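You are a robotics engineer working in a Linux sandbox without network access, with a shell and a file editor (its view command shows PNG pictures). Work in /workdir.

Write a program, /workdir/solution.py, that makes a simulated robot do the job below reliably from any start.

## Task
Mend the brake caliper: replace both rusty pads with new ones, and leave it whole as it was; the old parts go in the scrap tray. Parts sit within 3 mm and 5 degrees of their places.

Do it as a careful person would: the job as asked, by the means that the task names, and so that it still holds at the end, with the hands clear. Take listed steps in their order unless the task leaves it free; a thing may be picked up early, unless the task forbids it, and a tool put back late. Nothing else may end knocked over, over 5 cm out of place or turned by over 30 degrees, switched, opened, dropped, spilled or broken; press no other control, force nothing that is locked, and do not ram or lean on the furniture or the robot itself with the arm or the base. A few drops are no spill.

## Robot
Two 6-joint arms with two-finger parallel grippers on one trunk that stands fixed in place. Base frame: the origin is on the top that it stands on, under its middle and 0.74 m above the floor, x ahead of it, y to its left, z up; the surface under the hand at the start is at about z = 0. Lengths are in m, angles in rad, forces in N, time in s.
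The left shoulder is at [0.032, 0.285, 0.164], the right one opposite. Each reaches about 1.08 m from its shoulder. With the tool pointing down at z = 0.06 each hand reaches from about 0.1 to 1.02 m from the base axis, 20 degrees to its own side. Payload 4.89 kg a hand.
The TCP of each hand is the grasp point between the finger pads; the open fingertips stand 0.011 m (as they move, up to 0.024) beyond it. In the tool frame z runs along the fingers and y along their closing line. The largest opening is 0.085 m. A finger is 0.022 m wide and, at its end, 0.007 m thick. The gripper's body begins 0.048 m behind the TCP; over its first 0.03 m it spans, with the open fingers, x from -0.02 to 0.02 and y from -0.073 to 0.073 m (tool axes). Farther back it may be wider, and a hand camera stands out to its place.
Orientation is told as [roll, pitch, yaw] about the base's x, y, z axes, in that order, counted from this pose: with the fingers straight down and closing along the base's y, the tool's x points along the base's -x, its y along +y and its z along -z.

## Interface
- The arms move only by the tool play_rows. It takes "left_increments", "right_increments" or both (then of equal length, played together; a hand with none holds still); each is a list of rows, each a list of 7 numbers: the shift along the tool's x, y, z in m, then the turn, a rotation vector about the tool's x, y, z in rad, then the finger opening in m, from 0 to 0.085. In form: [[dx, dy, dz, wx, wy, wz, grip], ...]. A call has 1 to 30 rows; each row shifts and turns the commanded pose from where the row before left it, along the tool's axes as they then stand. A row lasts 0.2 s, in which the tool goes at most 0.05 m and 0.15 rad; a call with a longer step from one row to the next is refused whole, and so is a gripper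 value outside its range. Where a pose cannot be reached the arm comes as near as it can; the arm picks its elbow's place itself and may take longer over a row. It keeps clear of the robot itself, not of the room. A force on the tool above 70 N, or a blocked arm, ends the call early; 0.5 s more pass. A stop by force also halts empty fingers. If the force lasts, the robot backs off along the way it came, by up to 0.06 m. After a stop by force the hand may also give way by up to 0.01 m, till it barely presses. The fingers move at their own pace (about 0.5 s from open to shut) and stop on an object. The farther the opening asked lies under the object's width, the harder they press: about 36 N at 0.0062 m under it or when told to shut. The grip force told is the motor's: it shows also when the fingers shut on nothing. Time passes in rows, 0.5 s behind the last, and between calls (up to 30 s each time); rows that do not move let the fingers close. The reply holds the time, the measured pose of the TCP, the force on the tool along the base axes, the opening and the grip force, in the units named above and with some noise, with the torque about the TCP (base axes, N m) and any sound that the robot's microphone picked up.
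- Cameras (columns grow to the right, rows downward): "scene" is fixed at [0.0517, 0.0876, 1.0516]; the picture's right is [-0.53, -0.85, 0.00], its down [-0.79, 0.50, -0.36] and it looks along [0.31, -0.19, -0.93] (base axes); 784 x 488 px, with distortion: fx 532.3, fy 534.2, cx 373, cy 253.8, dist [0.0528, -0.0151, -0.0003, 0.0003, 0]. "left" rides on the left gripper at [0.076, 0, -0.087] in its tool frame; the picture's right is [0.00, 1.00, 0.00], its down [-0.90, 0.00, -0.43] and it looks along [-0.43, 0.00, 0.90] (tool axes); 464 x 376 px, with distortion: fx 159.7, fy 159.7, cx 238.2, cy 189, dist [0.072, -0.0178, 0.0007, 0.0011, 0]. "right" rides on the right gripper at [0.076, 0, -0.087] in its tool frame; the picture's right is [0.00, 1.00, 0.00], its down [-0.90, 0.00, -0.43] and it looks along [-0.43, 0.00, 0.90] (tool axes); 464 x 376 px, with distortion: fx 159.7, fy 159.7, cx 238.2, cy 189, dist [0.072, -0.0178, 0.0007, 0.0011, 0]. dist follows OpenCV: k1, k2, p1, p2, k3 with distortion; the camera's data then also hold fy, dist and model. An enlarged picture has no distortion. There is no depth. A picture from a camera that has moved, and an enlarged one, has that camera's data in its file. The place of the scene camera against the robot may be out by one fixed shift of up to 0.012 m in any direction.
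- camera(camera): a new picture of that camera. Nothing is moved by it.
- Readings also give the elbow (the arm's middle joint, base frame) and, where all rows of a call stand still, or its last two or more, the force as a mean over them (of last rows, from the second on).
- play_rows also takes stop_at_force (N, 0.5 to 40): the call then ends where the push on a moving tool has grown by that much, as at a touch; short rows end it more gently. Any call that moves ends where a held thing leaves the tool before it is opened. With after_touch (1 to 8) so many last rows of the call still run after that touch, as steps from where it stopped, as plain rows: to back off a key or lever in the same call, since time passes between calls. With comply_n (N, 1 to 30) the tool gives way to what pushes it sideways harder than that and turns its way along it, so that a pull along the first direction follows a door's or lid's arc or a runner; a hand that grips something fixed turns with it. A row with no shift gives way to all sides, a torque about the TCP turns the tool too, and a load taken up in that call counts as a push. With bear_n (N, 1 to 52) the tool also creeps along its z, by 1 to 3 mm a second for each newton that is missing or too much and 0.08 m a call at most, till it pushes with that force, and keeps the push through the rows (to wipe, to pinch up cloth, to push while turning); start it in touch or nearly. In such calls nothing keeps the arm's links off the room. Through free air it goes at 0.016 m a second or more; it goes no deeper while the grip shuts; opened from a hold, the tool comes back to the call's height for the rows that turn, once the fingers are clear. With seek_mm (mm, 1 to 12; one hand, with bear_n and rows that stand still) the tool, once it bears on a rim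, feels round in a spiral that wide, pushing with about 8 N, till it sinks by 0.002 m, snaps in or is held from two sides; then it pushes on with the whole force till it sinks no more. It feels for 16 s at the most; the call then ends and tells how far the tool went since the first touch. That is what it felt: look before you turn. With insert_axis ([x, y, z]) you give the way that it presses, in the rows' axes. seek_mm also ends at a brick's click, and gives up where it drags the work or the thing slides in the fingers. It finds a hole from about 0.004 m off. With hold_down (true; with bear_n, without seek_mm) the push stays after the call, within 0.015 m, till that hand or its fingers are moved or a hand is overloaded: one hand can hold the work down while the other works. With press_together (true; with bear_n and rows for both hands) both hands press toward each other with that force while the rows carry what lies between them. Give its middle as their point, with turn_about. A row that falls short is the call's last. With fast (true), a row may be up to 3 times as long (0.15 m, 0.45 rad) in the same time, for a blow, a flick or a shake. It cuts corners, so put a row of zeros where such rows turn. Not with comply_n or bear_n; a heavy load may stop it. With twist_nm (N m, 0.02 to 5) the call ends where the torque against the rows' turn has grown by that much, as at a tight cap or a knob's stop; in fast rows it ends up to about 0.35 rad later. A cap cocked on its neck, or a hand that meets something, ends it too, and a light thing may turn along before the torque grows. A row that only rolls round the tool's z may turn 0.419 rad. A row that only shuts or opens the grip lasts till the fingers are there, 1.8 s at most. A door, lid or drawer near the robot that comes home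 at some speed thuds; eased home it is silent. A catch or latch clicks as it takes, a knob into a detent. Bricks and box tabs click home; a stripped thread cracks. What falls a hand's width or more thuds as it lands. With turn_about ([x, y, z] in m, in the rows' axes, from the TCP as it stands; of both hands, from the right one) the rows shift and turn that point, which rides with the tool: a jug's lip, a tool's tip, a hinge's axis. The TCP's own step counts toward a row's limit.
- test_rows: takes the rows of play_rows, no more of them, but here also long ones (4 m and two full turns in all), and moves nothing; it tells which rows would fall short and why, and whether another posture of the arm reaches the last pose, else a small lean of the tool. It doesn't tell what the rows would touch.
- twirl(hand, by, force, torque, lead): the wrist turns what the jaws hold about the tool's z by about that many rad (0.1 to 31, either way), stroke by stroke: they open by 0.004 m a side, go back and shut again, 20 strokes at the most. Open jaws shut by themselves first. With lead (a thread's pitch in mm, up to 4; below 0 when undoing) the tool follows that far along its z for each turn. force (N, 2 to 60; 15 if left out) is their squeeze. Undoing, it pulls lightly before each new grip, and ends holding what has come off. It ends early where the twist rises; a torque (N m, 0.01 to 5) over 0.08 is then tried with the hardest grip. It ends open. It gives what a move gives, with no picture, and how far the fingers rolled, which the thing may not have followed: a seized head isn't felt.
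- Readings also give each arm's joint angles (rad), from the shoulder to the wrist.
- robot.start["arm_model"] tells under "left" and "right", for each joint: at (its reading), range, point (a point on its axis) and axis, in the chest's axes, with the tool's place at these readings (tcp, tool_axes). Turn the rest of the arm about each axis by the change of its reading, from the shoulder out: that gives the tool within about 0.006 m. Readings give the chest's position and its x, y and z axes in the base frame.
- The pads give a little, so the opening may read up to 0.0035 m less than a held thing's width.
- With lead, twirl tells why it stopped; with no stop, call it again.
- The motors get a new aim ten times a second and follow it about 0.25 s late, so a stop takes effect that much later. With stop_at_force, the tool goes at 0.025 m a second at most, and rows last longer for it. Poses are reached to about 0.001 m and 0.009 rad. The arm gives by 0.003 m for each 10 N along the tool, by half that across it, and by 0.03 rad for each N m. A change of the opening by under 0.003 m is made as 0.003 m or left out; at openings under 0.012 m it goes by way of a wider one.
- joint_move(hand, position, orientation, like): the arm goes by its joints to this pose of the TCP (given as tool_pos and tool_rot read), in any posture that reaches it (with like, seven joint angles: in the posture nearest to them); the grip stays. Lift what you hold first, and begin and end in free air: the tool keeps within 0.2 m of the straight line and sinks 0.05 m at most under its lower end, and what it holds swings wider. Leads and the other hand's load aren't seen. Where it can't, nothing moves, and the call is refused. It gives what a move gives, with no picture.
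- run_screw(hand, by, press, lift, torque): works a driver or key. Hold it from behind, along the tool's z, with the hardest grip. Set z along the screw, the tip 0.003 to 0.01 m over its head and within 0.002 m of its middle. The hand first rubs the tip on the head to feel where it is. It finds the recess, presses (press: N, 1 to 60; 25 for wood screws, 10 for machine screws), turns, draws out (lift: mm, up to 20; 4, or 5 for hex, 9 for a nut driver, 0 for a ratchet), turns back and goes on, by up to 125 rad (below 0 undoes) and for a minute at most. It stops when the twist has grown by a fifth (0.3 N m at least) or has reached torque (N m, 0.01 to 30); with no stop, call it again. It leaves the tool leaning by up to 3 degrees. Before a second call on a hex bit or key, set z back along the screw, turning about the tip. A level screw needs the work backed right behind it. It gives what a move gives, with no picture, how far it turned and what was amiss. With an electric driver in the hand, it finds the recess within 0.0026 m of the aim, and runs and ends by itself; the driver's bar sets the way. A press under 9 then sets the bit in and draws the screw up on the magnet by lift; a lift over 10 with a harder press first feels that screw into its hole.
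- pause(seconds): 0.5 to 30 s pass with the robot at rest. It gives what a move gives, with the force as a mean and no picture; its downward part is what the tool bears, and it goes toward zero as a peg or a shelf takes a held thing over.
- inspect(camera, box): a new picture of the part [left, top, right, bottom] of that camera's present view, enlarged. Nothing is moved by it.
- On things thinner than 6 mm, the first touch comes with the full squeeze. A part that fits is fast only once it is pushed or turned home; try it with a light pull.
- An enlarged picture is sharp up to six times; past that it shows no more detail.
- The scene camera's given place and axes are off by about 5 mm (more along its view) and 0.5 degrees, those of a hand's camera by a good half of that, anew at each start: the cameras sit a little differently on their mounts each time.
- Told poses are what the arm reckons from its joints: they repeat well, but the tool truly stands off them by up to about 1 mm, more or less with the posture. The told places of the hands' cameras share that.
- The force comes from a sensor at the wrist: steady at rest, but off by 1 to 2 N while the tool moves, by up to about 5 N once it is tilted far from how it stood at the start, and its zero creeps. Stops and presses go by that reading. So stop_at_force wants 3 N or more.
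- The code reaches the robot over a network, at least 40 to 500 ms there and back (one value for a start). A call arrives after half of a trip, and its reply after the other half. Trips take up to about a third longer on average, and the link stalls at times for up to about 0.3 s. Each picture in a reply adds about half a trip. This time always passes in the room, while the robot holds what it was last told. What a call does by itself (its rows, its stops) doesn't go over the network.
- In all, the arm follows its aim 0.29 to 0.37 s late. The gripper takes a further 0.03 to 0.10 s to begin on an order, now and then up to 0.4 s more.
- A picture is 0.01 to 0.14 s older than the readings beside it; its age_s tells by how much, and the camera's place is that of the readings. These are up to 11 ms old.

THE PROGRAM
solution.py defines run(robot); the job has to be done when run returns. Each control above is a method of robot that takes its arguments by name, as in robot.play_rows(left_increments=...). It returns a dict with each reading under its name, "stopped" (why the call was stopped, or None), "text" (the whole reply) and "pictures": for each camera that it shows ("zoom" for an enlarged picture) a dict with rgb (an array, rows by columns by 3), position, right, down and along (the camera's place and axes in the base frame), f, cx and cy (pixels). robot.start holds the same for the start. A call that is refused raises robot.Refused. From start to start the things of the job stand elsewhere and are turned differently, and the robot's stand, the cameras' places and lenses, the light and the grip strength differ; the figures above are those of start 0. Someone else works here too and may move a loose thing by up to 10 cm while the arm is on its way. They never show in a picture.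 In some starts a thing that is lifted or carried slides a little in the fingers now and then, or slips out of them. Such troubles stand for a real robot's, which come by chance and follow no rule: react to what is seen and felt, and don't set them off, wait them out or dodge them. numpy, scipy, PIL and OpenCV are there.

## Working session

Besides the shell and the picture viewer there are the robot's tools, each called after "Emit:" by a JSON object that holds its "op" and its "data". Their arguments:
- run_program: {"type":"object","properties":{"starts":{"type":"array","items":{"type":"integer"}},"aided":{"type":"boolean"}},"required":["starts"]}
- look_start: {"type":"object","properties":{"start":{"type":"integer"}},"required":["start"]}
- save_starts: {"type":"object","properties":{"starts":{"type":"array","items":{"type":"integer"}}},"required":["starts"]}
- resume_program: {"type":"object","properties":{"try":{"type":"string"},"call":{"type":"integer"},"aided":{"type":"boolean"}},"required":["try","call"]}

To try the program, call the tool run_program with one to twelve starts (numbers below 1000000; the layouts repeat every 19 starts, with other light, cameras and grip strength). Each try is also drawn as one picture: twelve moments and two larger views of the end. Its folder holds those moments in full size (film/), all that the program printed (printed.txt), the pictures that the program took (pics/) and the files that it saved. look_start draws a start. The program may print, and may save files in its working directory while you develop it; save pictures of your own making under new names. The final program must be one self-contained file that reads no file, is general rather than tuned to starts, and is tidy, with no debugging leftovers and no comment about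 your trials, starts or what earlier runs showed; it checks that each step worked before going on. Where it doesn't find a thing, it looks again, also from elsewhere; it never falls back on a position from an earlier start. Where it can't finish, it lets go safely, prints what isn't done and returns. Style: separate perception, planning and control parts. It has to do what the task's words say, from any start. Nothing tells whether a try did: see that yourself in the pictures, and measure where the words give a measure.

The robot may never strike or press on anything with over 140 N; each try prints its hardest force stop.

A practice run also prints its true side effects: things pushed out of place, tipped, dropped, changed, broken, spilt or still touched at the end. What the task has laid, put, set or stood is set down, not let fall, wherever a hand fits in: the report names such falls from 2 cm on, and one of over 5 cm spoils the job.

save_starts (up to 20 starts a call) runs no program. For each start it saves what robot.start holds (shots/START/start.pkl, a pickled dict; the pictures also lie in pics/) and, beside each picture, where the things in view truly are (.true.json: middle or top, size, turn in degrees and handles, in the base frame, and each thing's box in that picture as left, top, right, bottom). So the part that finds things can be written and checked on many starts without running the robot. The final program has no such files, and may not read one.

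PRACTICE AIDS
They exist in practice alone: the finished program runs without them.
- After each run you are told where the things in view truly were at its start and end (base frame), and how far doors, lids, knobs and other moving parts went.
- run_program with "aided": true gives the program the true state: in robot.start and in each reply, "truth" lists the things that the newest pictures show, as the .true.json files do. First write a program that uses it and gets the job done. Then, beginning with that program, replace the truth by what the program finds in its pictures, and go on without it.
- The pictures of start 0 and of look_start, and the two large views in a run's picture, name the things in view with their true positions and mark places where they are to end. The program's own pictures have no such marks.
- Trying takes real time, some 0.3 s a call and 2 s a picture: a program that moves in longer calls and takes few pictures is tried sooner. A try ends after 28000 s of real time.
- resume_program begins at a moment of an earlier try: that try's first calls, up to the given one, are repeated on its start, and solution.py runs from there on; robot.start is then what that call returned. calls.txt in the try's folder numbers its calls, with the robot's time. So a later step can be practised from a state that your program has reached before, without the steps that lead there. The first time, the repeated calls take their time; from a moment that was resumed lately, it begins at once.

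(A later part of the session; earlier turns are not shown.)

View /tmp/m0.png

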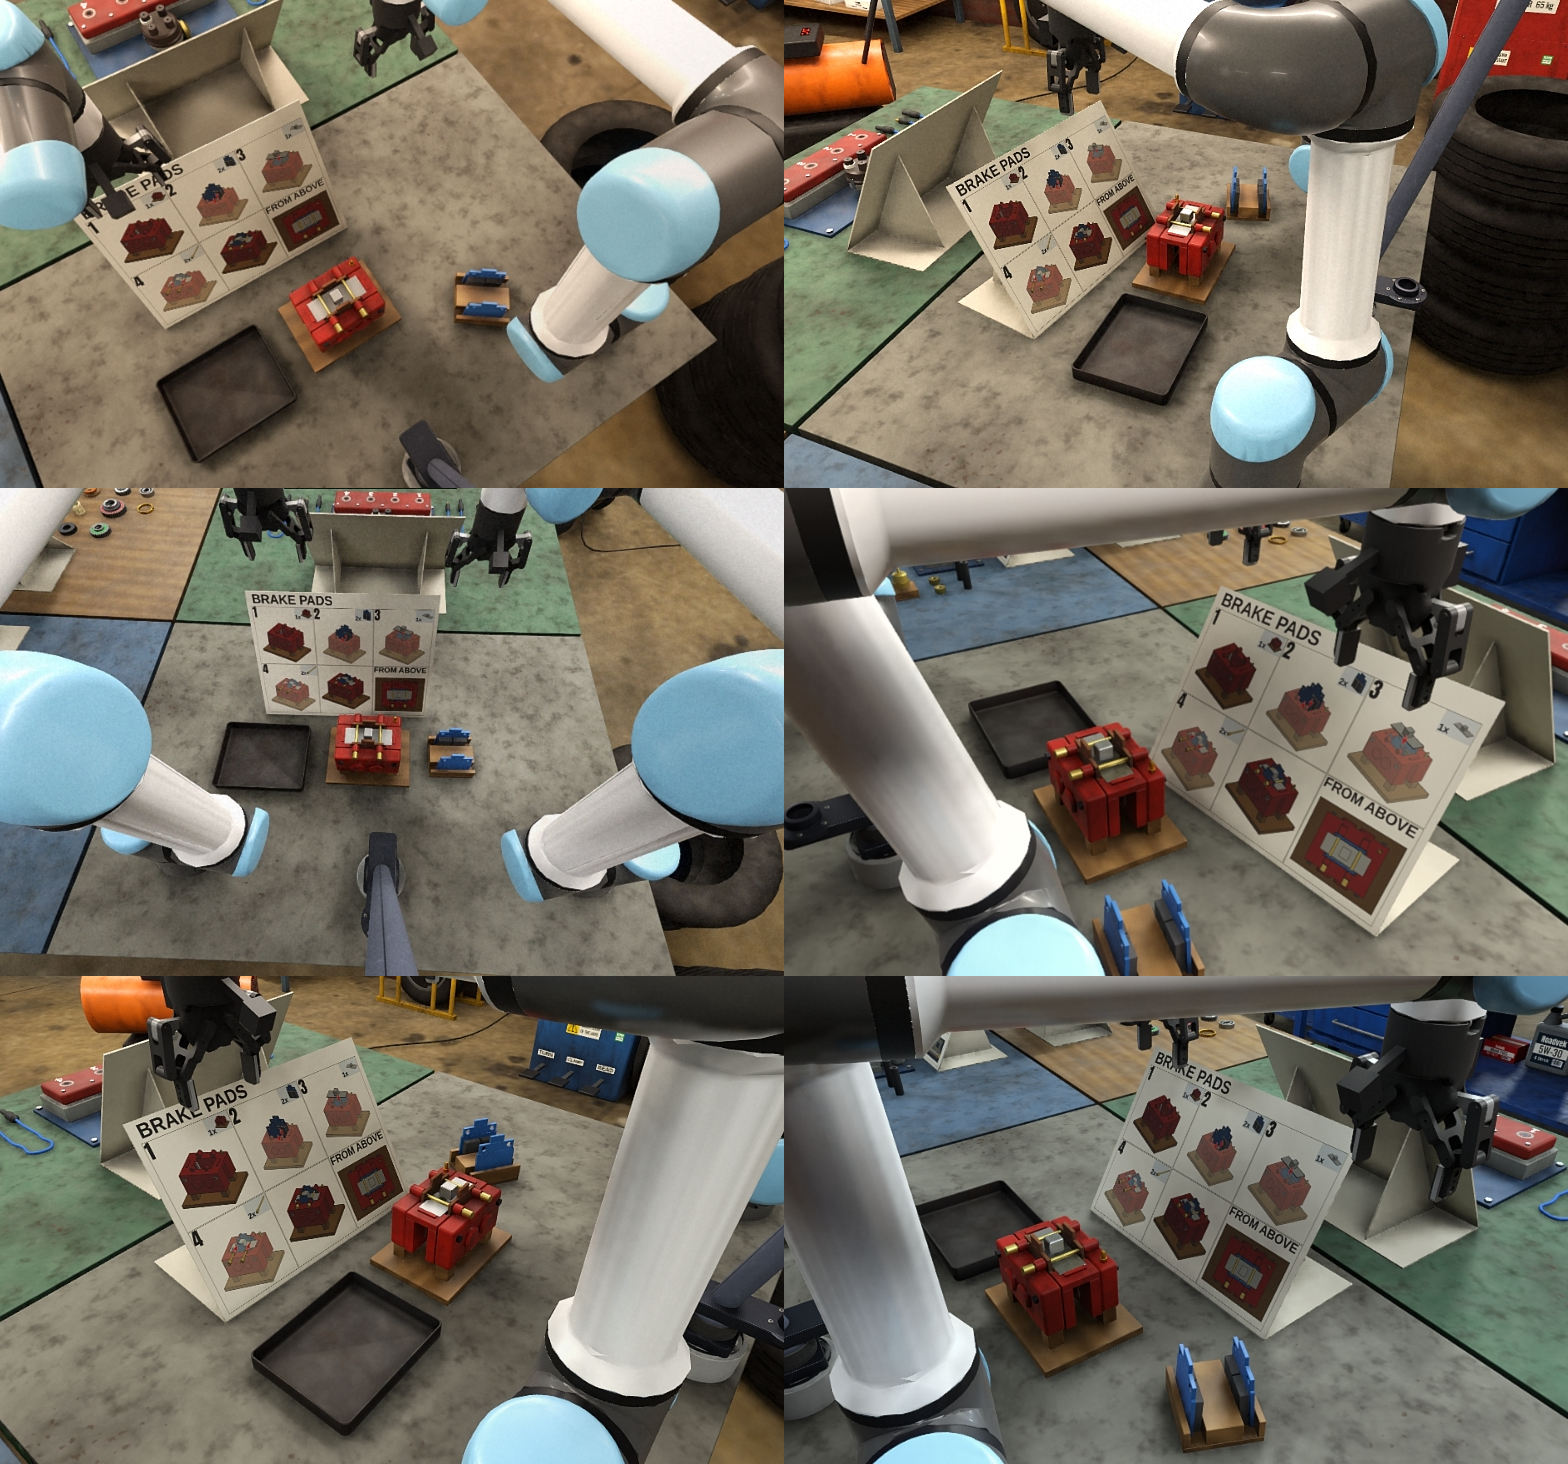

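View /tmp/m1.png

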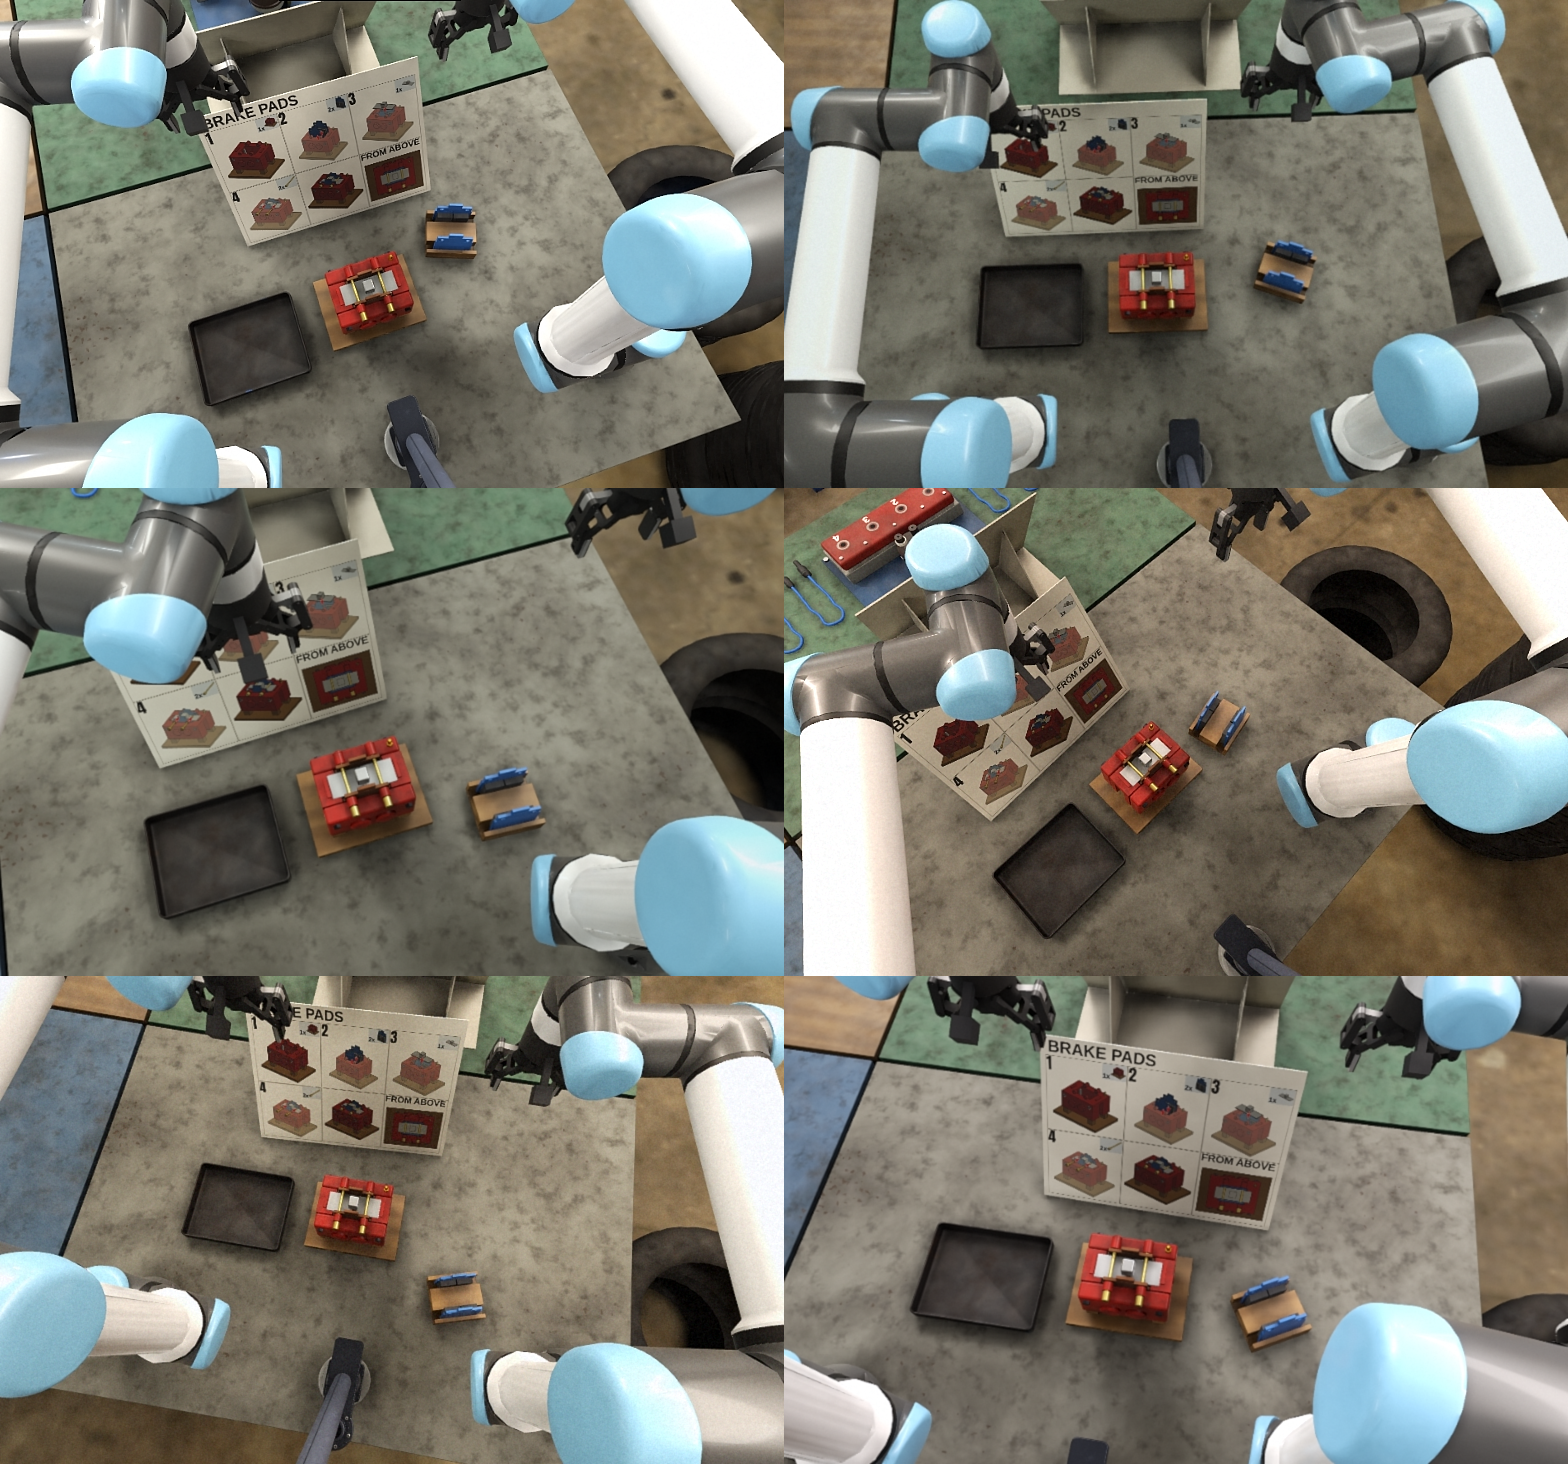

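View /tmp/m2.png

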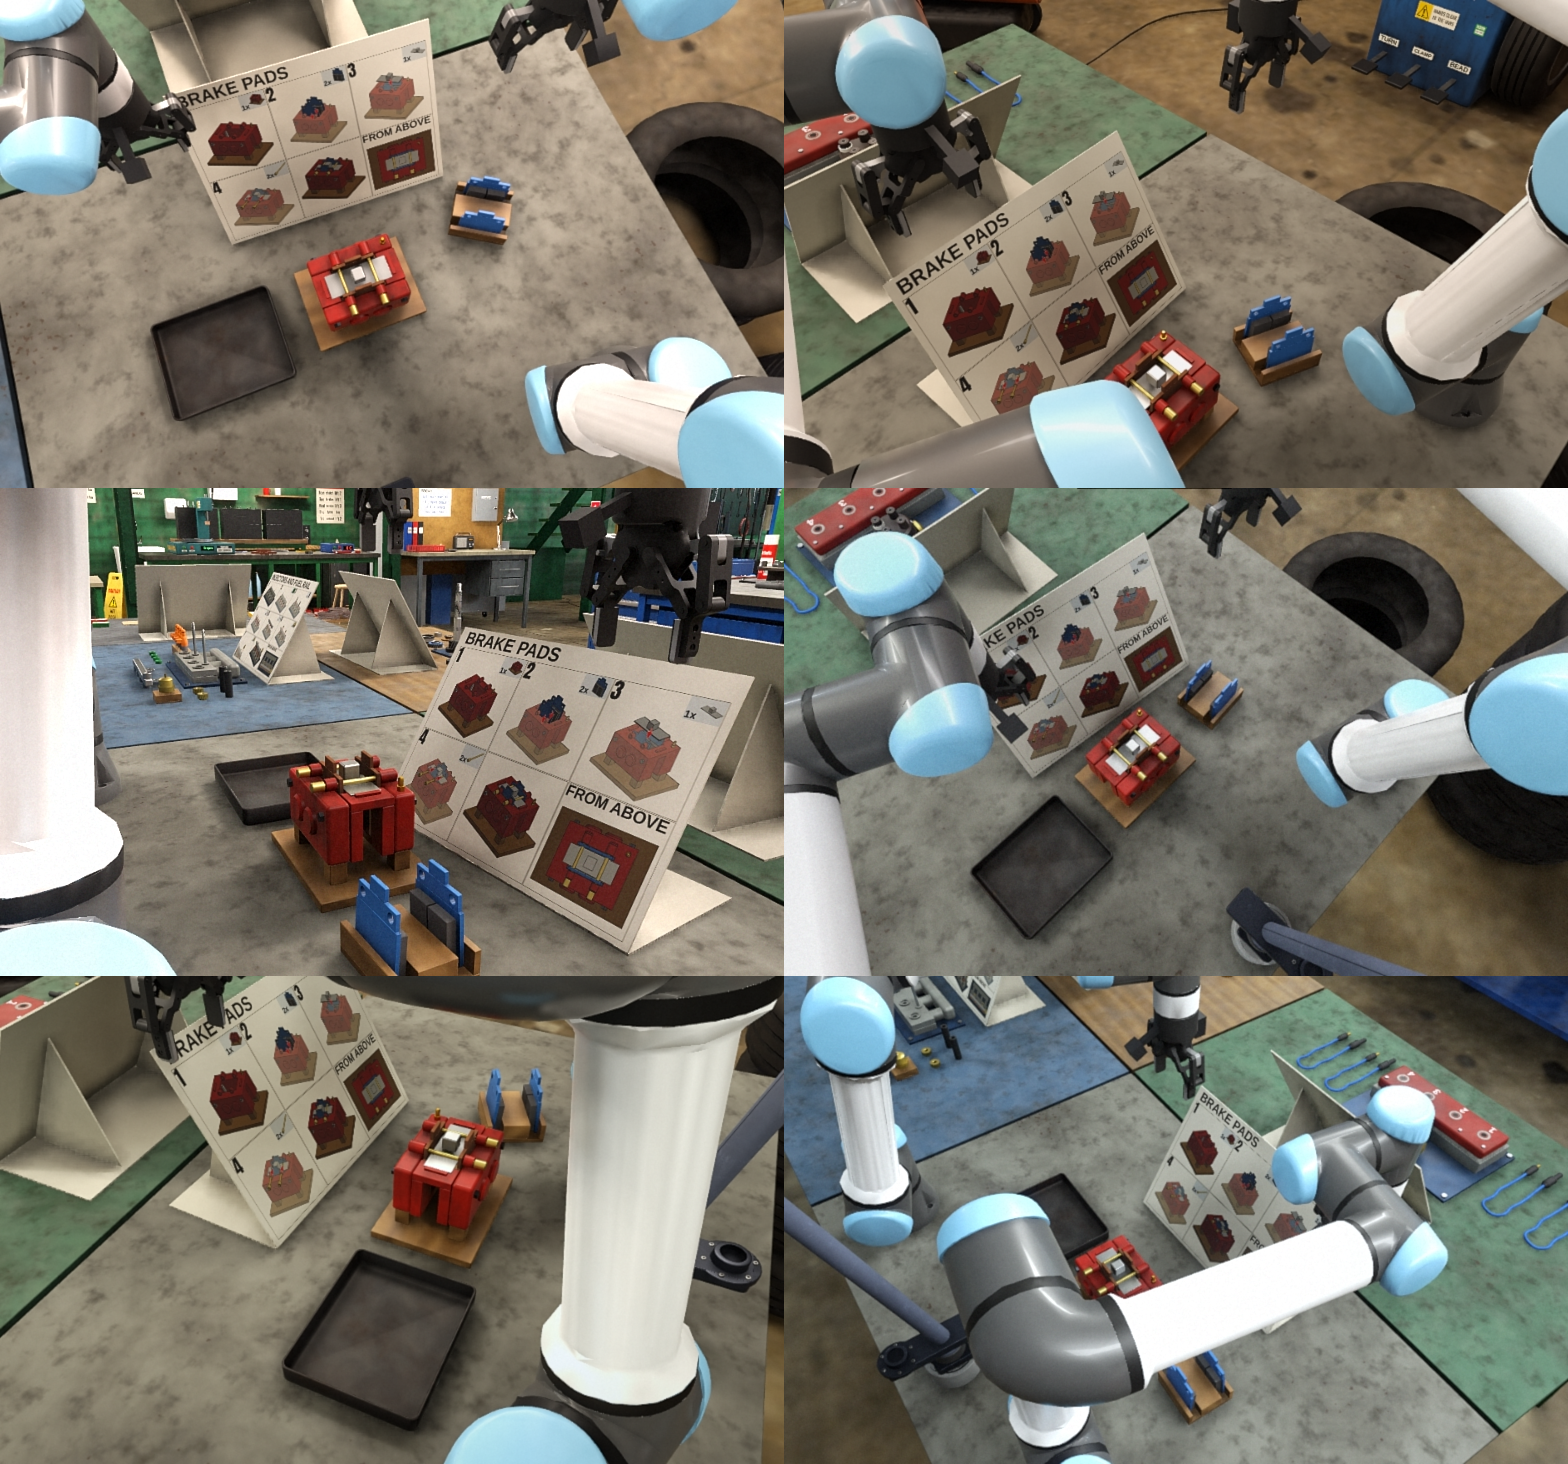

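```bash
cd /workdir; cat > solution.py <<'E'
import numpy as np, cv2, pickle
def run(robot):
    tr = robot.start.get('truth')
    print(tr)
    things = tr['things'] if isinstance(tr, dict) else tr
    for t in things:
        if t['name'] in ('leaflet','four-piston caliper','pad stand','anti-rattle plate','new blue pad') and 'box' in t:
            print(t)
    def z(box):
        r = robot.inspect(camera='scene', box=box)
        print(r['text'], {k:(v if k!='rgb' else v.shape) for k,v in r['pictures']['zoom'].items()})
    z([400,130,760,470])
    z([430,150,540,260]); z([500,170,610,290]); z([590,190,730,320]); z([390,240,490,340]); z([455,270,555,380]); z([520,290,680,445])
    z([260,240,440,430]); z([290,250,420,320])
    z([320,360,500,488])
E
```

```text
(no output)
```

Emit:
{"op": "run_program", "data": {"starts": [14], "aided": true}}

```text
start 14: the program ran to its end; ended at 5 s after 10 calls; force stops 0; side effects: none; picture: runs/002_start14/film.png
truly, at the start (base frame, m): new blue pad middle [0.381, -0.176, 0.054], turned -85.0 degrees; new blue pad middle [0.323, -0.181, 0.054], turned 95.0 degrees; anti-rattle plate middle [0.38, 0.04, 0.123], turned -90.0 degrees; retaining pin middle [0.374, 0.066, 0.119], turned -90.0 degrees; retaining pin middle [0.374, 0.014, 0.119], turned -90.0 degrees; rusty pad middle [0.403, 0.04, 0.096], turned -90.0 degrees; rusty pad middle [0.357, 0.04, 0.096], turned 90.0 degrees; scrap tray inside top [0.365, 0.295, 0.004], turned -90.0 degrees; leaflet middle [0.614, -0.029, 0.133], turned -80.0 degrees; pad stand middle [0.352, -0.178, 0.017], turned -85.0 degrees; four-piston caliper middle [0.38, 0.04, 0.065], turned -90.0 degrees; scrap tray middle [0.365, 0.295, 0.014], turned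 -90.0 degrees
truly, at the end (base frame, m): new blue pad middle [0.381, -0.176, 0.054], turned -85.0 degrees; new blue pad middle [0.323, -0.181, 0.054], turned 95.0 degrees; anti-rattle plate middle [0.38, 0.04, 0.123], turned -90.0 degrees; retaining pin middle [0.374, 0.066, 0.119], turned -90.0 degrees; retaining pin middle [0.374, 0.014, 0.119], turned -90.0 degrees; rusty pad middle [0.403, 0.04, 0.096], turned -90.0 degrees; rusty pad middle [0.357, 0.04, 0.096], turned 90.0 degrees; scrap tray inside top [0.365, 0.295, 0.004], turned -90.0 degrees; leaflet middle [0.614, -0.029, 0.133], turned -80.0 degrees; pad stand middle [0.352, -0.178, 0.017], turned -85.0 degrees; four-piston caliper middle [0.38, 0.04, 0.065], turned -90.0 degrees; scrap tray middle [0.365, 0.295, 0.014], turned -90.0 degrees
 'cy': 460.6, 'age_s': 0.03, 'rgb': (488, 784, 3)}
4.10 times; it has an f, cx and cy of its own {'position': array([ 0.0985, -0.6723,  0.4152]), 'right': array([ 0.9128, -0.4085,  0.    ]), 'down': array([-0.1251, -0.2795, -0.952 ]), 'along': array([ 0.3889,  0.8689, -0.3062]), 'f': 2719.4, 'cx': -349.8, 'cy': 340.9, 'age_s': 0.019, 'rgb': (488, 784, 3)}
3.79 times; it has an f, cx and cy of its own {'position': array([ 0.0985, -0.6723,  0.4152]), 'right': array([ 0.9128, -0.4085,  0.    ]), 'down': array([-0.1251, -0.2795, -0.952 ]), 'along': array([ 0.3889,  0.8689, -0.3062]), 'f': 2518.1, 'cx': -685.1, 'cy': 239.5, 'age_s': 0.041, 'rgb': (488, 784, 3)}
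4.91 times; it has an f, cx and cy of its own {'position': array([ 0.0985, -0.6723,  0.4152]), 'right': array([ 0.9128, -0.4085,  0.    ]), 'down': array([-0.1251, -0.2795, -0.952 ]), 'along': array([ 0.3889,  0.8689, -0.3062]), 'f': 3256.1, 'cx': 63.8, 'cy': 67.4, 'age_s': 0.033, 'rgb': (488, 784, 3)}
4.47 times; it has an f, cx and cy of its own {'position': array([ 0.0985, -0.6723,  0.4152]), 'right': array([ 0.9128, -0.4085,  0.    ]), 'down': array([-0.1251, -0.2795, -0.952 ]), 'along': array([ 0.3889,  0.8689, -0.3062]), 'f': 2964.8, 'cx': -195.7, 'cy': -71.9, 'age_s': 0.018, 'rgb': (488, 784, 3)}
3.18 times; it has an f, cx and cy of its own {'position': array([ 0.0985, -0.6723,  0.4152]), 'right': array([ 0.9128, -0.4085,  0.    ]), 'down': array([-0.1251, -0.2795, -0.952 ]), 'along': array([ 0.3889,  0.8689, -0.3062]), 'f': 2110.4, 'cx': -323.2, 'cy': -113.7, 'age_s': 0.024, 'rgb': (488, 784, 3)}
2.59 times; it has an f, cx and cy of its own {'position': array([ 0.0985, -0.6723,  0.4152]), 'right': array([ 0.9128, -0.4085,  0.    ]), 'down': array([-0.1251, -0.2795, -0.952 ]), 'along': array([ 0.3889,  0.8689, -0.3062]), 'f': 1717.4, 'cx': 451.2, 'cy': 35.5, 'age_s': 0.022, 'rgb': (488, 784, 3)}
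6.03 times; it has an f, cx and cy of its own {'position': array([ 0.0985, -0.6723,  0.4152]), 'right': array([ 0.9128, -0.4085,  0.    ]), 'down': array([-0.1251, -0.2795, -0.952 ]), 'along': array([ 0.3889,  0.8689, -0.3062]), 'f': 4003.5, 'cx': 500.4, 'cy': 56.9, 'age_s': 0.044, 'rgb': (488, 784, 3)}
3.86 times; it has an f, cx and cy of its own {'position': array([ 0.0985, -0.6723,  0.4152]), 'right': array([ 0.9128, -0.4085,  0.    ]), 'down': array([-0.1251, -0.2795, -0.952 ]), 'along': array([ 0.3889,  0.8689, -0.3062]), 'f': 2564.3, 'cx': 249.7, 'cy': -407.8, 'age_s': 0.04, 'rgb': (488, 784, 3)}
```

```bash
cd /workdir; ls -R runs/002_start14; head -c 3000 runs/002_start14/printed.txt; cat runs/002_start14/calls.txt; cat > mont.py <<'E'
import sys
from PIL import Image
out=sys.argv[1]; cols=int(sys.argv[2]); fs=sys.argv[3:]
ims=[Image.open(f).convert('RGB') for f in fs]
w=max(i.width for i in ims); h=max(i.height for i in ims)
rows=(len(ims)+cols-1)//cols
W=Image.new('RGB',(w*cols,h*rows))
for k,i in enumerate(ims): W.paste(i,((k%cols)*w,(k//cols)*h))
W.save(out)
E
cd runs/002_start14/pics; python3 /workdir/mont.py /tmp/a.png 2 $(ls *.png | grep -v ^000 | sed -n 2,7p); python3 /workdir/mont.py /tmp/b.png 2 $(ls *.png | grep -v ^000| sed -n '1p;8,10p')
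```

```text
runs/002_start14:
calls.txt
film
film.png
pics
printed.txt
solution.py

runs/002_start14/film:
00_0s.png
01_0s.png
02_0s.png
03_0s.png
04_0s.png
05_0s.png
06_5s.png
07_5s.png
08_5s.png
09_5s.png
10_5s.png
11_5s.png

runs/002_start14/pics:
000_left.json
000_left.png
000_right.json
000_right.png
000_scene.json
000_scene.png
001_zoom.json
001_zoom.png
002_zoom.json
002_zoom.png
003_zoom.json
003_zoom.png
004_zoom.json
004_zoom.png
005_zoom.json
005_zoom.png
006_zoom.json
006_zoom.png
007_zoom.json
007_zoom.png
008_zoom.json
008_zoom.png
009_zoom.json
009_zoom.png
010_zoom.json
010_zoom.png
[{'name': 'new blue pad', 'centre': [0.381, -0.176, 0.054], 'size': [0.076, 0.016, 0.092], 'yaw': -85.0, 'tilt': 3, 'foot_top_z': [0.007, 0.1]}, {'name': 'new blue pad', 'centre': [0.323, -0.181, 0.054], 'size': [0.076, 0.016, 0.092], 'yaw': 95.0, 'tilt': 3, 'foot_top_z': [0.007, 0.1]}, {'name': 'anti-rattle plate', 'centre': [0.38, 0.04, 0.123], 'size': [0.104, 0.039, 0.022], 'yaw': -90.0, 'tilt': 0, 'foot_top_z': [0.112, 0.134]}, {'name': 'retaining pin', 'centre': [0.374, 0.066, 0.119], 'size': [0.012, 0.012, 0.104], 'yaw': -90.0, 'tilt': 90, 'foot_top_z': [0.113, 0.125]}, {'name': 'retaining pin', 'centre': [0.374, 0.014, 0.119], 'size': [0.012, 0.012, 0.104], 'yaw': -90.0, 'tilt': 90, 'foot_top_z': [0.113, 0.125]}, {'name': 'rusty pad', 'centre': [0.403, 0.04, 0.096], 'size': [0.076, 0.008, 0.092], 'yaw': -90.0, 'tilt': 0, 'foot_top_z': [0.05, 0.142]}, {'name': 'rusty pad', 'centre': [0.357, 0.04, 0.096], 'size': [0.076, 0.008, 0.092], 'yaw': 90.0, 'tilt': 0, 'foot_top_z': [0.05, 0.142]}, {'name': 'scrap tray inside', 'top': [0.365, 0.295, 0.004], 'size': [0.196, 0.156], 'yaw': -90.0}, {'name': 'leaflet', 'centre': [0.614, -0.029, 0.133], 'size': [0.42, 0.193, 0.265], 'yaw':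 -80.0, 'tilt': 0, 'foot_top_z': [0.0, 0.265]}, {'name': 'pad stand', 'centre': [0.352, -0.178, 0.017], 'size': [0.104, 0.096, 0.034], 'yaw': -85.0, 'tilt': 0, 'foot_top_z': [0.0, 0.034]}, {'name': 'four-piston caliper', 'centre': [0.38, 0.04, 0.065], 'size': [0.2, 0.15, 0.129], 'yaw': -90.0, 'tilt': 0, 'foot_top_z': [0.0, 0.129]}, {'name': 'scrap tray', 'centre': [0.365, 0.295, 0.014], 'size': [0.21, 0.17, 0.028], 'yaw': -90.0, 'tilt': 0, 'foot_top_z': [0.0, 0.028]}]
1.45 times; it has an f, cx and cy of its own {'position': array([ 0.0985, -0.6723,  0.4152]), 'right': array([ 0.9128, -0.4085,  0.    ]), 'down': array([-0.1251, -0.2795, -0.952 ]), 'along': array([ 0.3889,  0.8689, -0.3062]), 'f': 960.6, 'cx': 198.5, 'cy': 178.1, 'age_s': 0.022, 'rgb': (488, 784, 3)}
4.46 times; it has an f, cx and cy of its own {'position': array([ 0.0985, -0.6723,  0.4152]), 'right': array([ 0.9128, -0.4085,  0.    ]), 'down': array([-0.1251, -0.2795, -0.952 ]), 'along': array([ 0.3889,  0.8689, -0.3062]), 'f': 2962.6, 'cx': -106.5, 'cy': 460.6, 'age_s': 0.03, 'rgb': (488, 784, 3)}
4.10 times; it has an f, cx and cy of its own {'position': array([ 0.0985, -0.6723,  0.4152]), 'right': array([ 0.9128, -0.4085,  0.    ]), 'down': array([-0.1251, -0.2795, -0.952 ]), 'along': array([ 0.3889,  0.8689, -0.3062]), 'f': 2719.4, 'cx': -349.8, 'cy': 340.9, 'age_s': 0.019, 'rgb': (488, 784, 3)}
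3.79 times; it has an f, cx and cy of its own {'position': array([ 0.0985, -0.6723,  0.4152]), 'right': array([ 0.9128, -0.4085,  0.    ]), 'down': array([-0.1251, -0.2795, -0.952 ]), 'along': array([ 0.3889,  0.8689, -0.3062]), 'f': 2518.1, 'cx': -685.1, 'cy': 239.5, 'age_s': 0.041, 'rgb': (488, 784, 3)}
4.91 times; it has an f, cx and cy of its own {'position': array([ 0.0985, -0.6723,  0.4152]), 'right': 1 0.2 s inspect
2 0.6 s inspect
3 1.0 s inspect
4 1.6 s inspect
5 2.0 s inspect
6 2.5 s inspect
7 3.2 s inspect
8 3.6 s inspect
9 4.1 s inspect
10 4.6 s inspect
```

View /tmp/a.png

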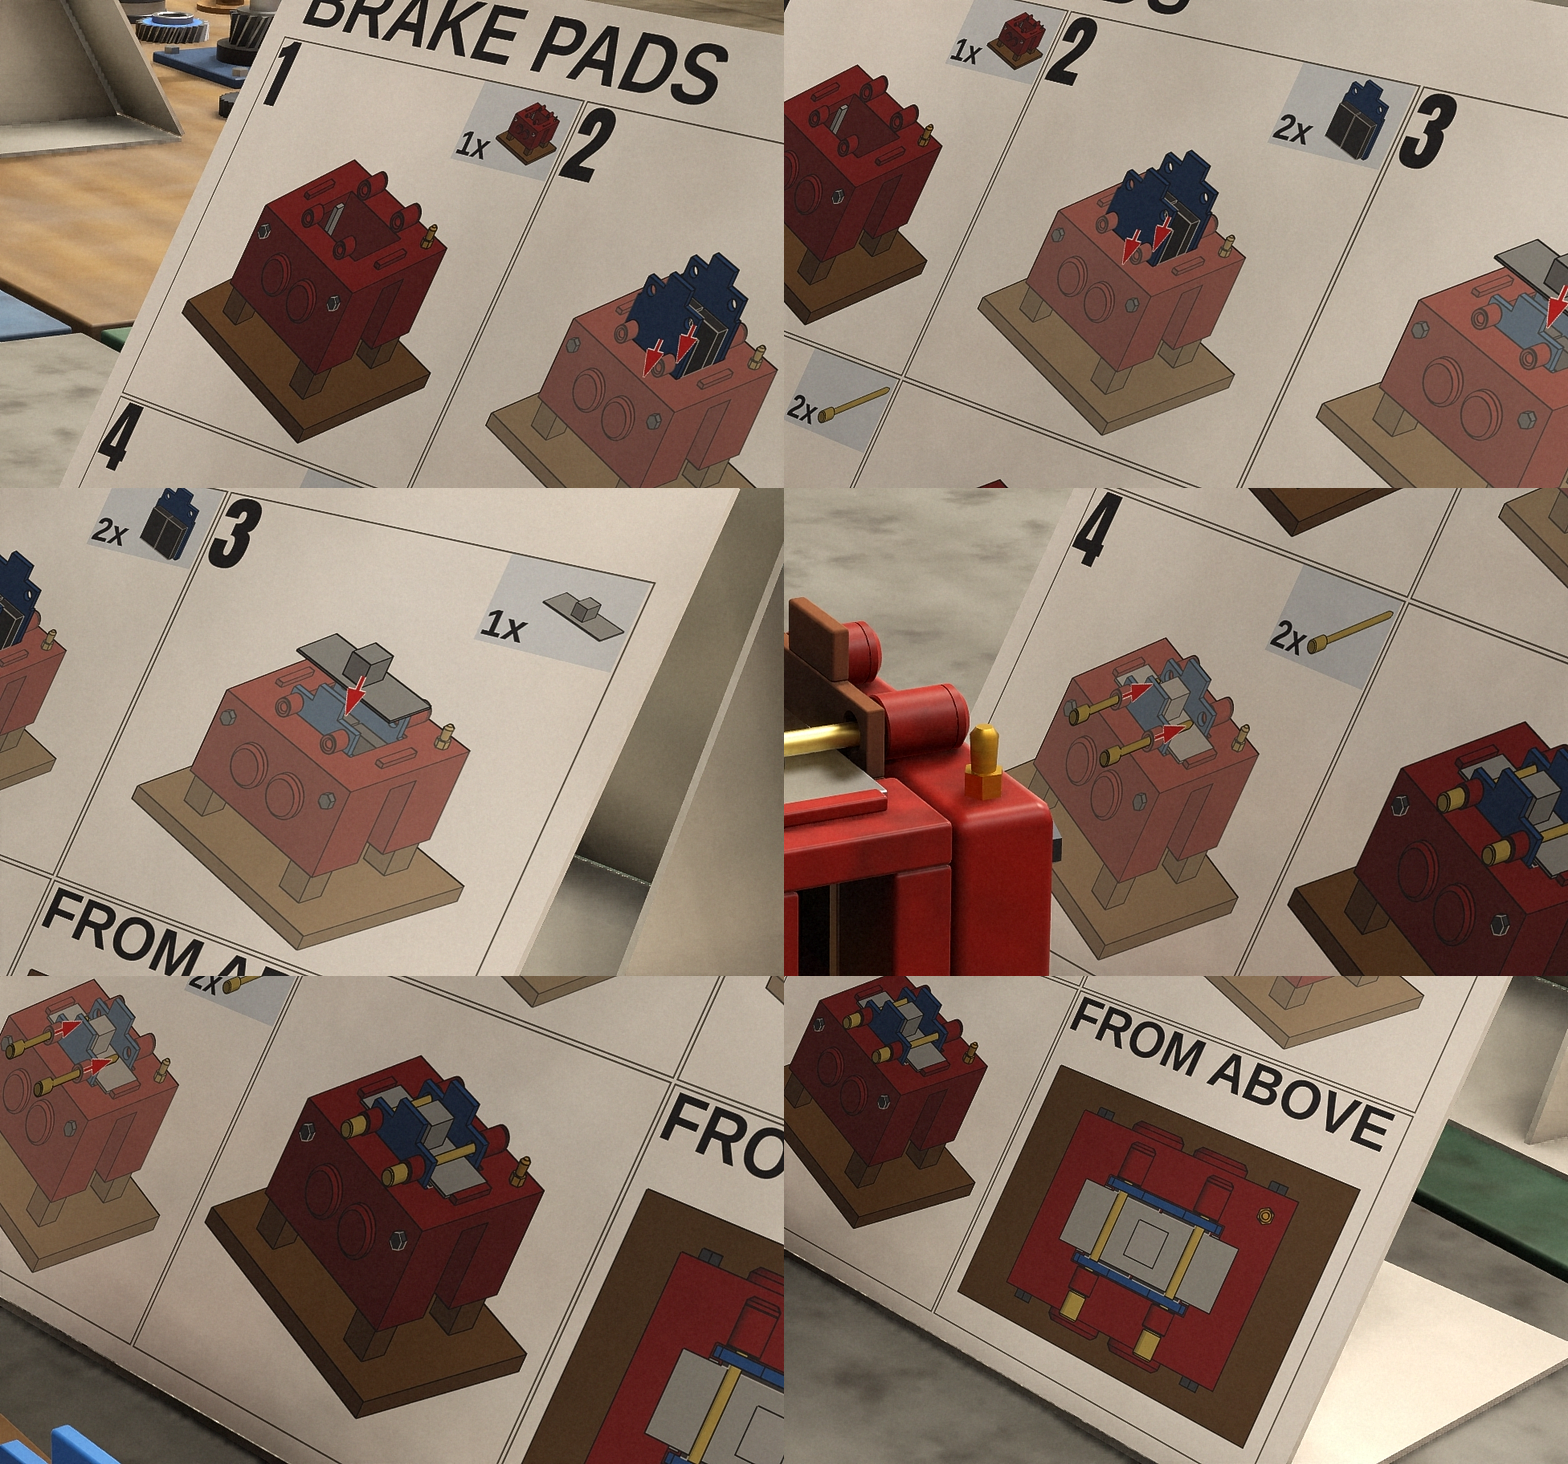

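View /tmp/b.png

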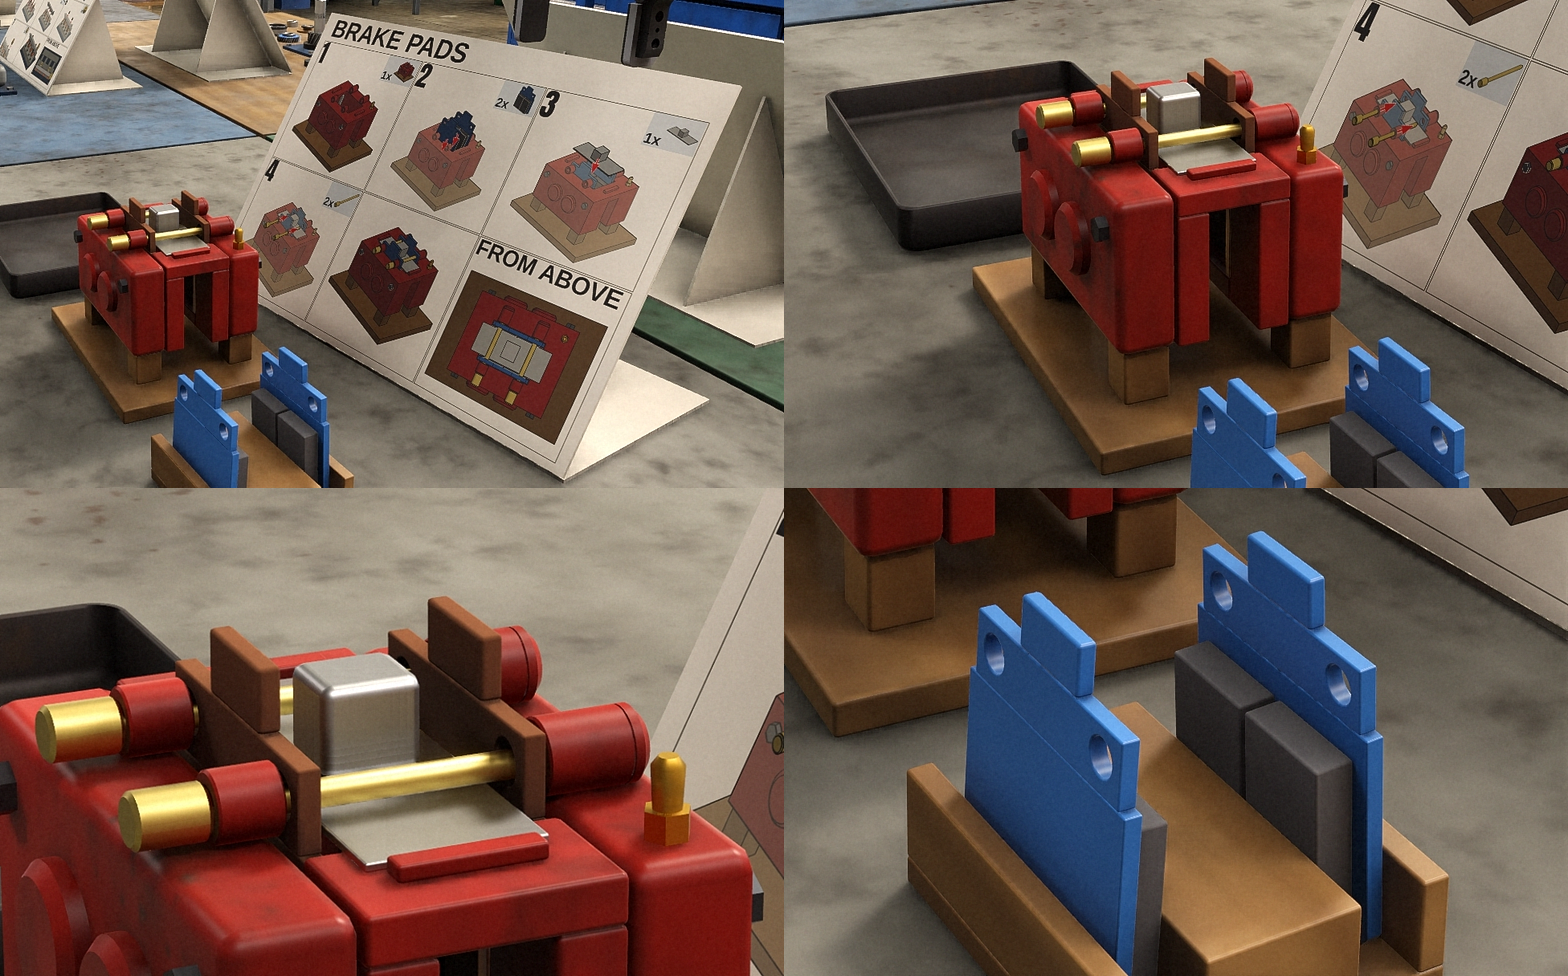

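```bash
mkdir -p /workdir/dev; cd /workdir; cat > dev/xlib.py <<'E'
import numpy as np, cv2, pickle
from scipy.spatial.transform import Rotation as Rot
np.set_printoptions(precision=4, suppress=True, linewidth=200)
R0 = np.diag([-1., 1., -1.])
def rpy(r, p, y): return Rot.from_euler('xyz', [r, p, y]).as_matrix() @ R0
def down(yaw, pitch=0., roll=0.): return rpy(np.radians(roll), np.radians(pitch), np.radians(yaw))
LOG = []
class Arm:
    def __init__(s, robot, side):
        s.robot, s.side = robot, side
        s.take(robot.start); s.grip = min(0.085, s.width)
    def take(s, r):
        s.r = r
        if s.side + '_tool_pos' in r:
            s.p = np.array(r[s.side + '_tool_pos']); s.R = rpy(*r[s.side + '_tool_rot'])
            s.F = np.array(r[s.side + '_contact_force']); s.width = r[s.side + '_gripper_width']
            s.T = np.array(r[s.side + '_wrist_torque'])
            s.q = np.array(r[s.side + '_joint angles'])
        return r
    def rows(s, rows, **kw):
        for i in range(0, len(rows), 30):
            r = s.take(s.robot.play_rows(**{s.side + '_increments': [list(map(float, x)) for x in rows[i:i + 30]]}, **kw))
            if r['stopped']: print('STOP', r['stopped']); break
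        return r
    def move(s, p, R=None, grip=None, step=0.03, turn=0.12, settle=1, **kw):
        R = s.R if R is None else R
        if grip is not None: s.grip = grip
        d = np.array(p) - s.p; w = Rot.from_matrix(s.R.T @ R).as_rotvec()
        n = int(max(1, np.ceil(np.linalg.norm(d) / step), np.ceil(np.linalg.norm(w) / turn)))
        rows = []
        for k in range(n):
            Rk = s.R @ Rot.from_rotvec(w * k / n).as_matrix()
            rows.append([*(Rk.T @ d / n), *(w / n), s.grip])
        rows += [[0] * 6 + [s.grip]] * settle
        r = s.rows(rows, **kw)
        print(s.side, 'move', np.array(p), 'err mm', (s.p - p) * 1e3, 'mrad', Rot.from_matrix(s.R @ R.T).as_rotvec() * 1e3, 'F', s.F, 'w', s.width, 't', r['clock'])
        return r
    def jaws(s, g):
        s.grip = g
        r = s.rows([[0] * 6 + [g]] * 3)
        print(s.side, 'jaws', g, s.width, r[s.side + '_grip_force'], s.p, s.F)
        return r
    def shot(s, tag=''):
        r = s.robot.camera(camera=s.side); pic = r['pictures'][s.side]
        LOG.append(dict(tag=tag, side=s.side, pic=pic, p=s.p, R=s.R, width=s.width)); s.pic = pic
        return pic
    def zoom(s, box, tag=''):
        r = s.robot.inspect(camera=s.side, box=[int(round(b)) for b in box]); pic = r['pictures']['zoom']
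        LOG.append(dict(tag=tag, side=s.side, pic=pic, p=s.p, R=s.R, width=s.width))
        return pic
    def zoom_at(s, P, radius, tag=''):
        c = s.p + s.R @ [0.076, 0, -0.087]
        A = s.R @ np.array([[0, 1, 0], [-.903, 0, -.4297], [-.4297, 0, .903]]).T
        q = A.T @ (np.array(P) - c); x = q[:2] / q[2]; r2 = x @ x
        u = x * (1 + .072 * r2 - .0178 * r2 * r2) * 159.7 + [238.2, 189]
        h = max(31, radius / q[2] * 159.7); w = h * 464 / 376
        u = np.clip(u, [w, h], [464 - w, 376 - h])
        return s.zoom([u[0] - w, u[1] - h, u[0] + w, u[1] + h], tag)
    def view(s, target, dist, yaw, pitch=0., up=20.):
        R = down(yaw, pitch)
        a = np.radians(25.45 - up)
        d = R @ [-np.sin(a), 0, np.cos(a)]
        p = np.array(target) - d * dist - R @ [0.076, 0, -0.087]
        s.move(p, R)
def save(): pickle.dump(LOG, open('log.pkl', 'wb'))
def truth(r, name): return [t for t in r['truth'] if t['name'] == name]
E
cat > dev/e1.py <<'E'
def run(robot):
    cal = np.array(truth(robot.start, 'anti-rattle plate')[0]['centre']); cal[2] = 0
    R = Arm(robot, 'right'); L = Arm(robot, 'left')
    r = L.move([0.3, 0.4, 0.4], down(0))
    print(r['text']); print(r.keys(), r['pictures'].keys())
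    R.move([0.4, -0.25, 0.36], down(0))
    T = cal + [0, 0, 0.115]
    R.view(T, 0.2, 0, 0); R.shot(); R.zoom_at(T, 0.075); 
    r = robot.camera(camera='right'); print(r['text'], r.keys())
    R.view(T, 0.17, 0, -35, 25); R.shot(); R.zoom_at(T, 0.07); R.zoom_at(T + [-0.04, 0.026, 0], 0.02)
    R.view(T, 0.2, 90, 0); R.shot(); R.zoom_at(T, 0.075); print(R.q)
    R.view(T, 0.2, 90, -50, 25); R.shot(); R.zoom_at(T, 0.06); print(R.q)
    R.view(T, 0.2, 90, 0)
    R.view(T, 0.2, 180, 0); R.shot(); R.zoom_at(T, 0.075); print(R.q)
    R.jaws(0.012); R.shot()
    r = robot.camera(camera='scene')
    save()
E
cat dev/xlib.py dev/e1.py > solution.py
```

```text
(no output)
```

Emit:
{"op": "run_program", "data": {"starts": [0], "aided": true}}

```text
start 0: the program ran to its end; ended at 27 s after 23 calls; force stops 0; side effects: none; picture: runs/003_start0/film.png
truly, at the start (base frame, m): new blue pad middle [0.224, -0.282, 0.054], turned -126.0 degrees; new blue pad middle [0.177, -0.247, 0.054], turned 54.0 degrees; anti-rattle plate middle [0.33, -0.01, 0.123], turned -90.0 degrees; retaining pin middle [0.324, 0.016, 0.119], turned -90.0 degrees; retaining pin middle [0.324, -0.036, 0.119], turned -90.0 degrees; rusty pad middle [0.353, -0.01, 0.096], turned -90.0 degrees; rusty pad middle [0.307, -0.01, 0.096], turned 90.0 degrees; scrap tray inside top [0.315, 0.245, 0.004], turned -90.0 degrees; leaflet middle [0.583, 0.084, 0.133], turned -91.0 degrees; four-piston caliper middle [0.33, -0.01, 0.065], turned -90.0 degrees; scrap tray middle [0.315, 0.245, 0.014], turned -90.0 degrees
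truly, at the end (base frame, m): new blue pad middle [0.224, -0.282, 0.054], turned -126.0 degrees; new blue pad middle [0.177, -0.247, 0.054], turned 54.0 degrees; anti-rattle plate middle [0.33, -0.01, 0.123], turned -90.0 degrees; retaining pin middle [0.324, 0.016, 0.119], turned -90.0 degrees; retaining pin middle [0.324, -0.036, 0.119], turned -90.0 degrees; rusty pad middle [0.353, -0.01, 0.096], turned -90.0 degrees; rusty pad middle [0.307, -0.01, 0.096], turned 90.0 degrees; scrap tray inside top [0.315, 0.245, 0.004], turned -90.0 degrees; four-piston caliper middle [0.33, -0.01, 0.065], turned -90.0 degrees; pad stand middle [0.201, -0.265, 0.017], turned -126.0 degrees; scrap tray middle [0.315, 0.245, 0.014], turned -90.0 degrees; leaflet middle [0.583, 0.084, 0.133], turned -91.0 degrees
 mrad [0. 0. 0.] F [ 0.2  0.  -0.3] w 0.0852 t 3.1
clock: 3.1
left_tool_pos: [0.3001, 0.3994, 0.3996]
left_tool_rot: [0.0, 0.0, 0.0]
left_contact_force: [0.2, 0.0, -0.3]
left_wrist_torque: [0.03, 0.0, -0.02]
left_gripper_width: 0.0852
left_grip_force: 0.1
left_joint angles: [-0.504, -0.67, 0.0, 1.864, 1.192, 1.571, -0.506]
left_elbow: [-0.1681, 0.2862, 0.4973]
right_tool_pos: [0.5947, -0.2985, 0.3021]
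right_tool_rot: [0.0, 0.0, 0.0]
right_contact_force: [-0.1, 0.0, 0.0]
right_wrist_torque: [0.0, -0.02, 0.01]
right_gripper_width: 0.0852
right_grip_force: 0.0
right_joint angles: [-0.023, 0.099, 0.0, 1.581, 1.681, 1.571, -0.023]
right_elbow: [0.1022, -0.414, 0.587]
left joints allow a turn about the tool's z of: [2.443, -3.491]
chest position: [-0.0001, 0.0, 0.164]
chest axes: [[1.0, 0.0, 0.0], [0.0, 1.0, 0.0], [0.0, 0.0, 1.0]]
dict_keys(['stopped', 'text', 'clock', 'left_tool_pos', 'left_tool_rot', 'left_contact_force', 'left_wrist_torque', 'left_gripper_width', 'left_grip_force', 'left_joint angles', 'left_elbow', 'right_tool_pos', 'right_tool_rot', 'right_contact_force', 'right_wrist_torque', 'right_gripper_width', 'right_grip_force', 'right_joint angles', 'right_elbow', "left joints allow a turn about the tool's z of", 'chest position', 'chest axes', 'truth', 'pictures']) dict_keys([])
right move [ 0.4  -0.25  0.36] err mm [ 0.  -0.1  0.3] mrad [ 0.  0. -2.] F [ 0.2  0.2 -0.1] w 0.0852 t 5.5
right move [ 0.387  -0.01    0.2271] err mm [-0.1046  0.1    -0.3959] mrad [-2.     0.002 -2.   ] F [-0.2  0.4  0.3] w 0.0852 t 8.5
taken dict_keys(['stopped', 'text', 'taken', 'truth', 'pictures'])
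right move [ 0.3436 -0.01    0.2258] err mm [-0.258  -0.6     0.6887] mrad [ 1.6381 -2.1339  2.1489] F [ 0.3 -0.7 -0.5] w 0.0852 t 11.0
right move [0.33   0.047  0.2271] err mm [0.4    0.6954 0.4041] mrad [1.9936 4.0032 3.2077] F [ 0.8  0.1 -0.2] w 0.0852 t 15.2
[ 0.794  0.117  0.     1.756  1.871  1.567 -0.78 ]
right move [ 0.33   -0.0487  0.2446] err mm [ 0.2     0.2161 -0.5471] mrad [ 0.3358 -4.4986 -5.1594] F [ 0.1 -0.3  0.6] w 0.0852 t 18.0
[ 0.183 -0.347  0.     2.412  2.288  0.721 -1.283]
right move [0.33   0.047  0.2271] err mm [-1.1    -0.2046  0.0041] mrad [3.9958 2.0084 4.2077] F [-0.1  0.2 -0.3] w 0.0852 t 20.8
right move [ 0.273  -0.01    0.2271] err mm [0.2046 0.1    0.5041] mrad [-5.0004  1.999   0.4123] F [ 0.6  0.6 -0.3] w 0.0852 t 24.6
[ 0.799 -0.072  0.     1.948  1.873  1.574 -2.342]
right jaws 0.012 0.012 0.0 [ 0.2732 -0.0099  0.2275] [ 0.6  0.7 -0.1]
```

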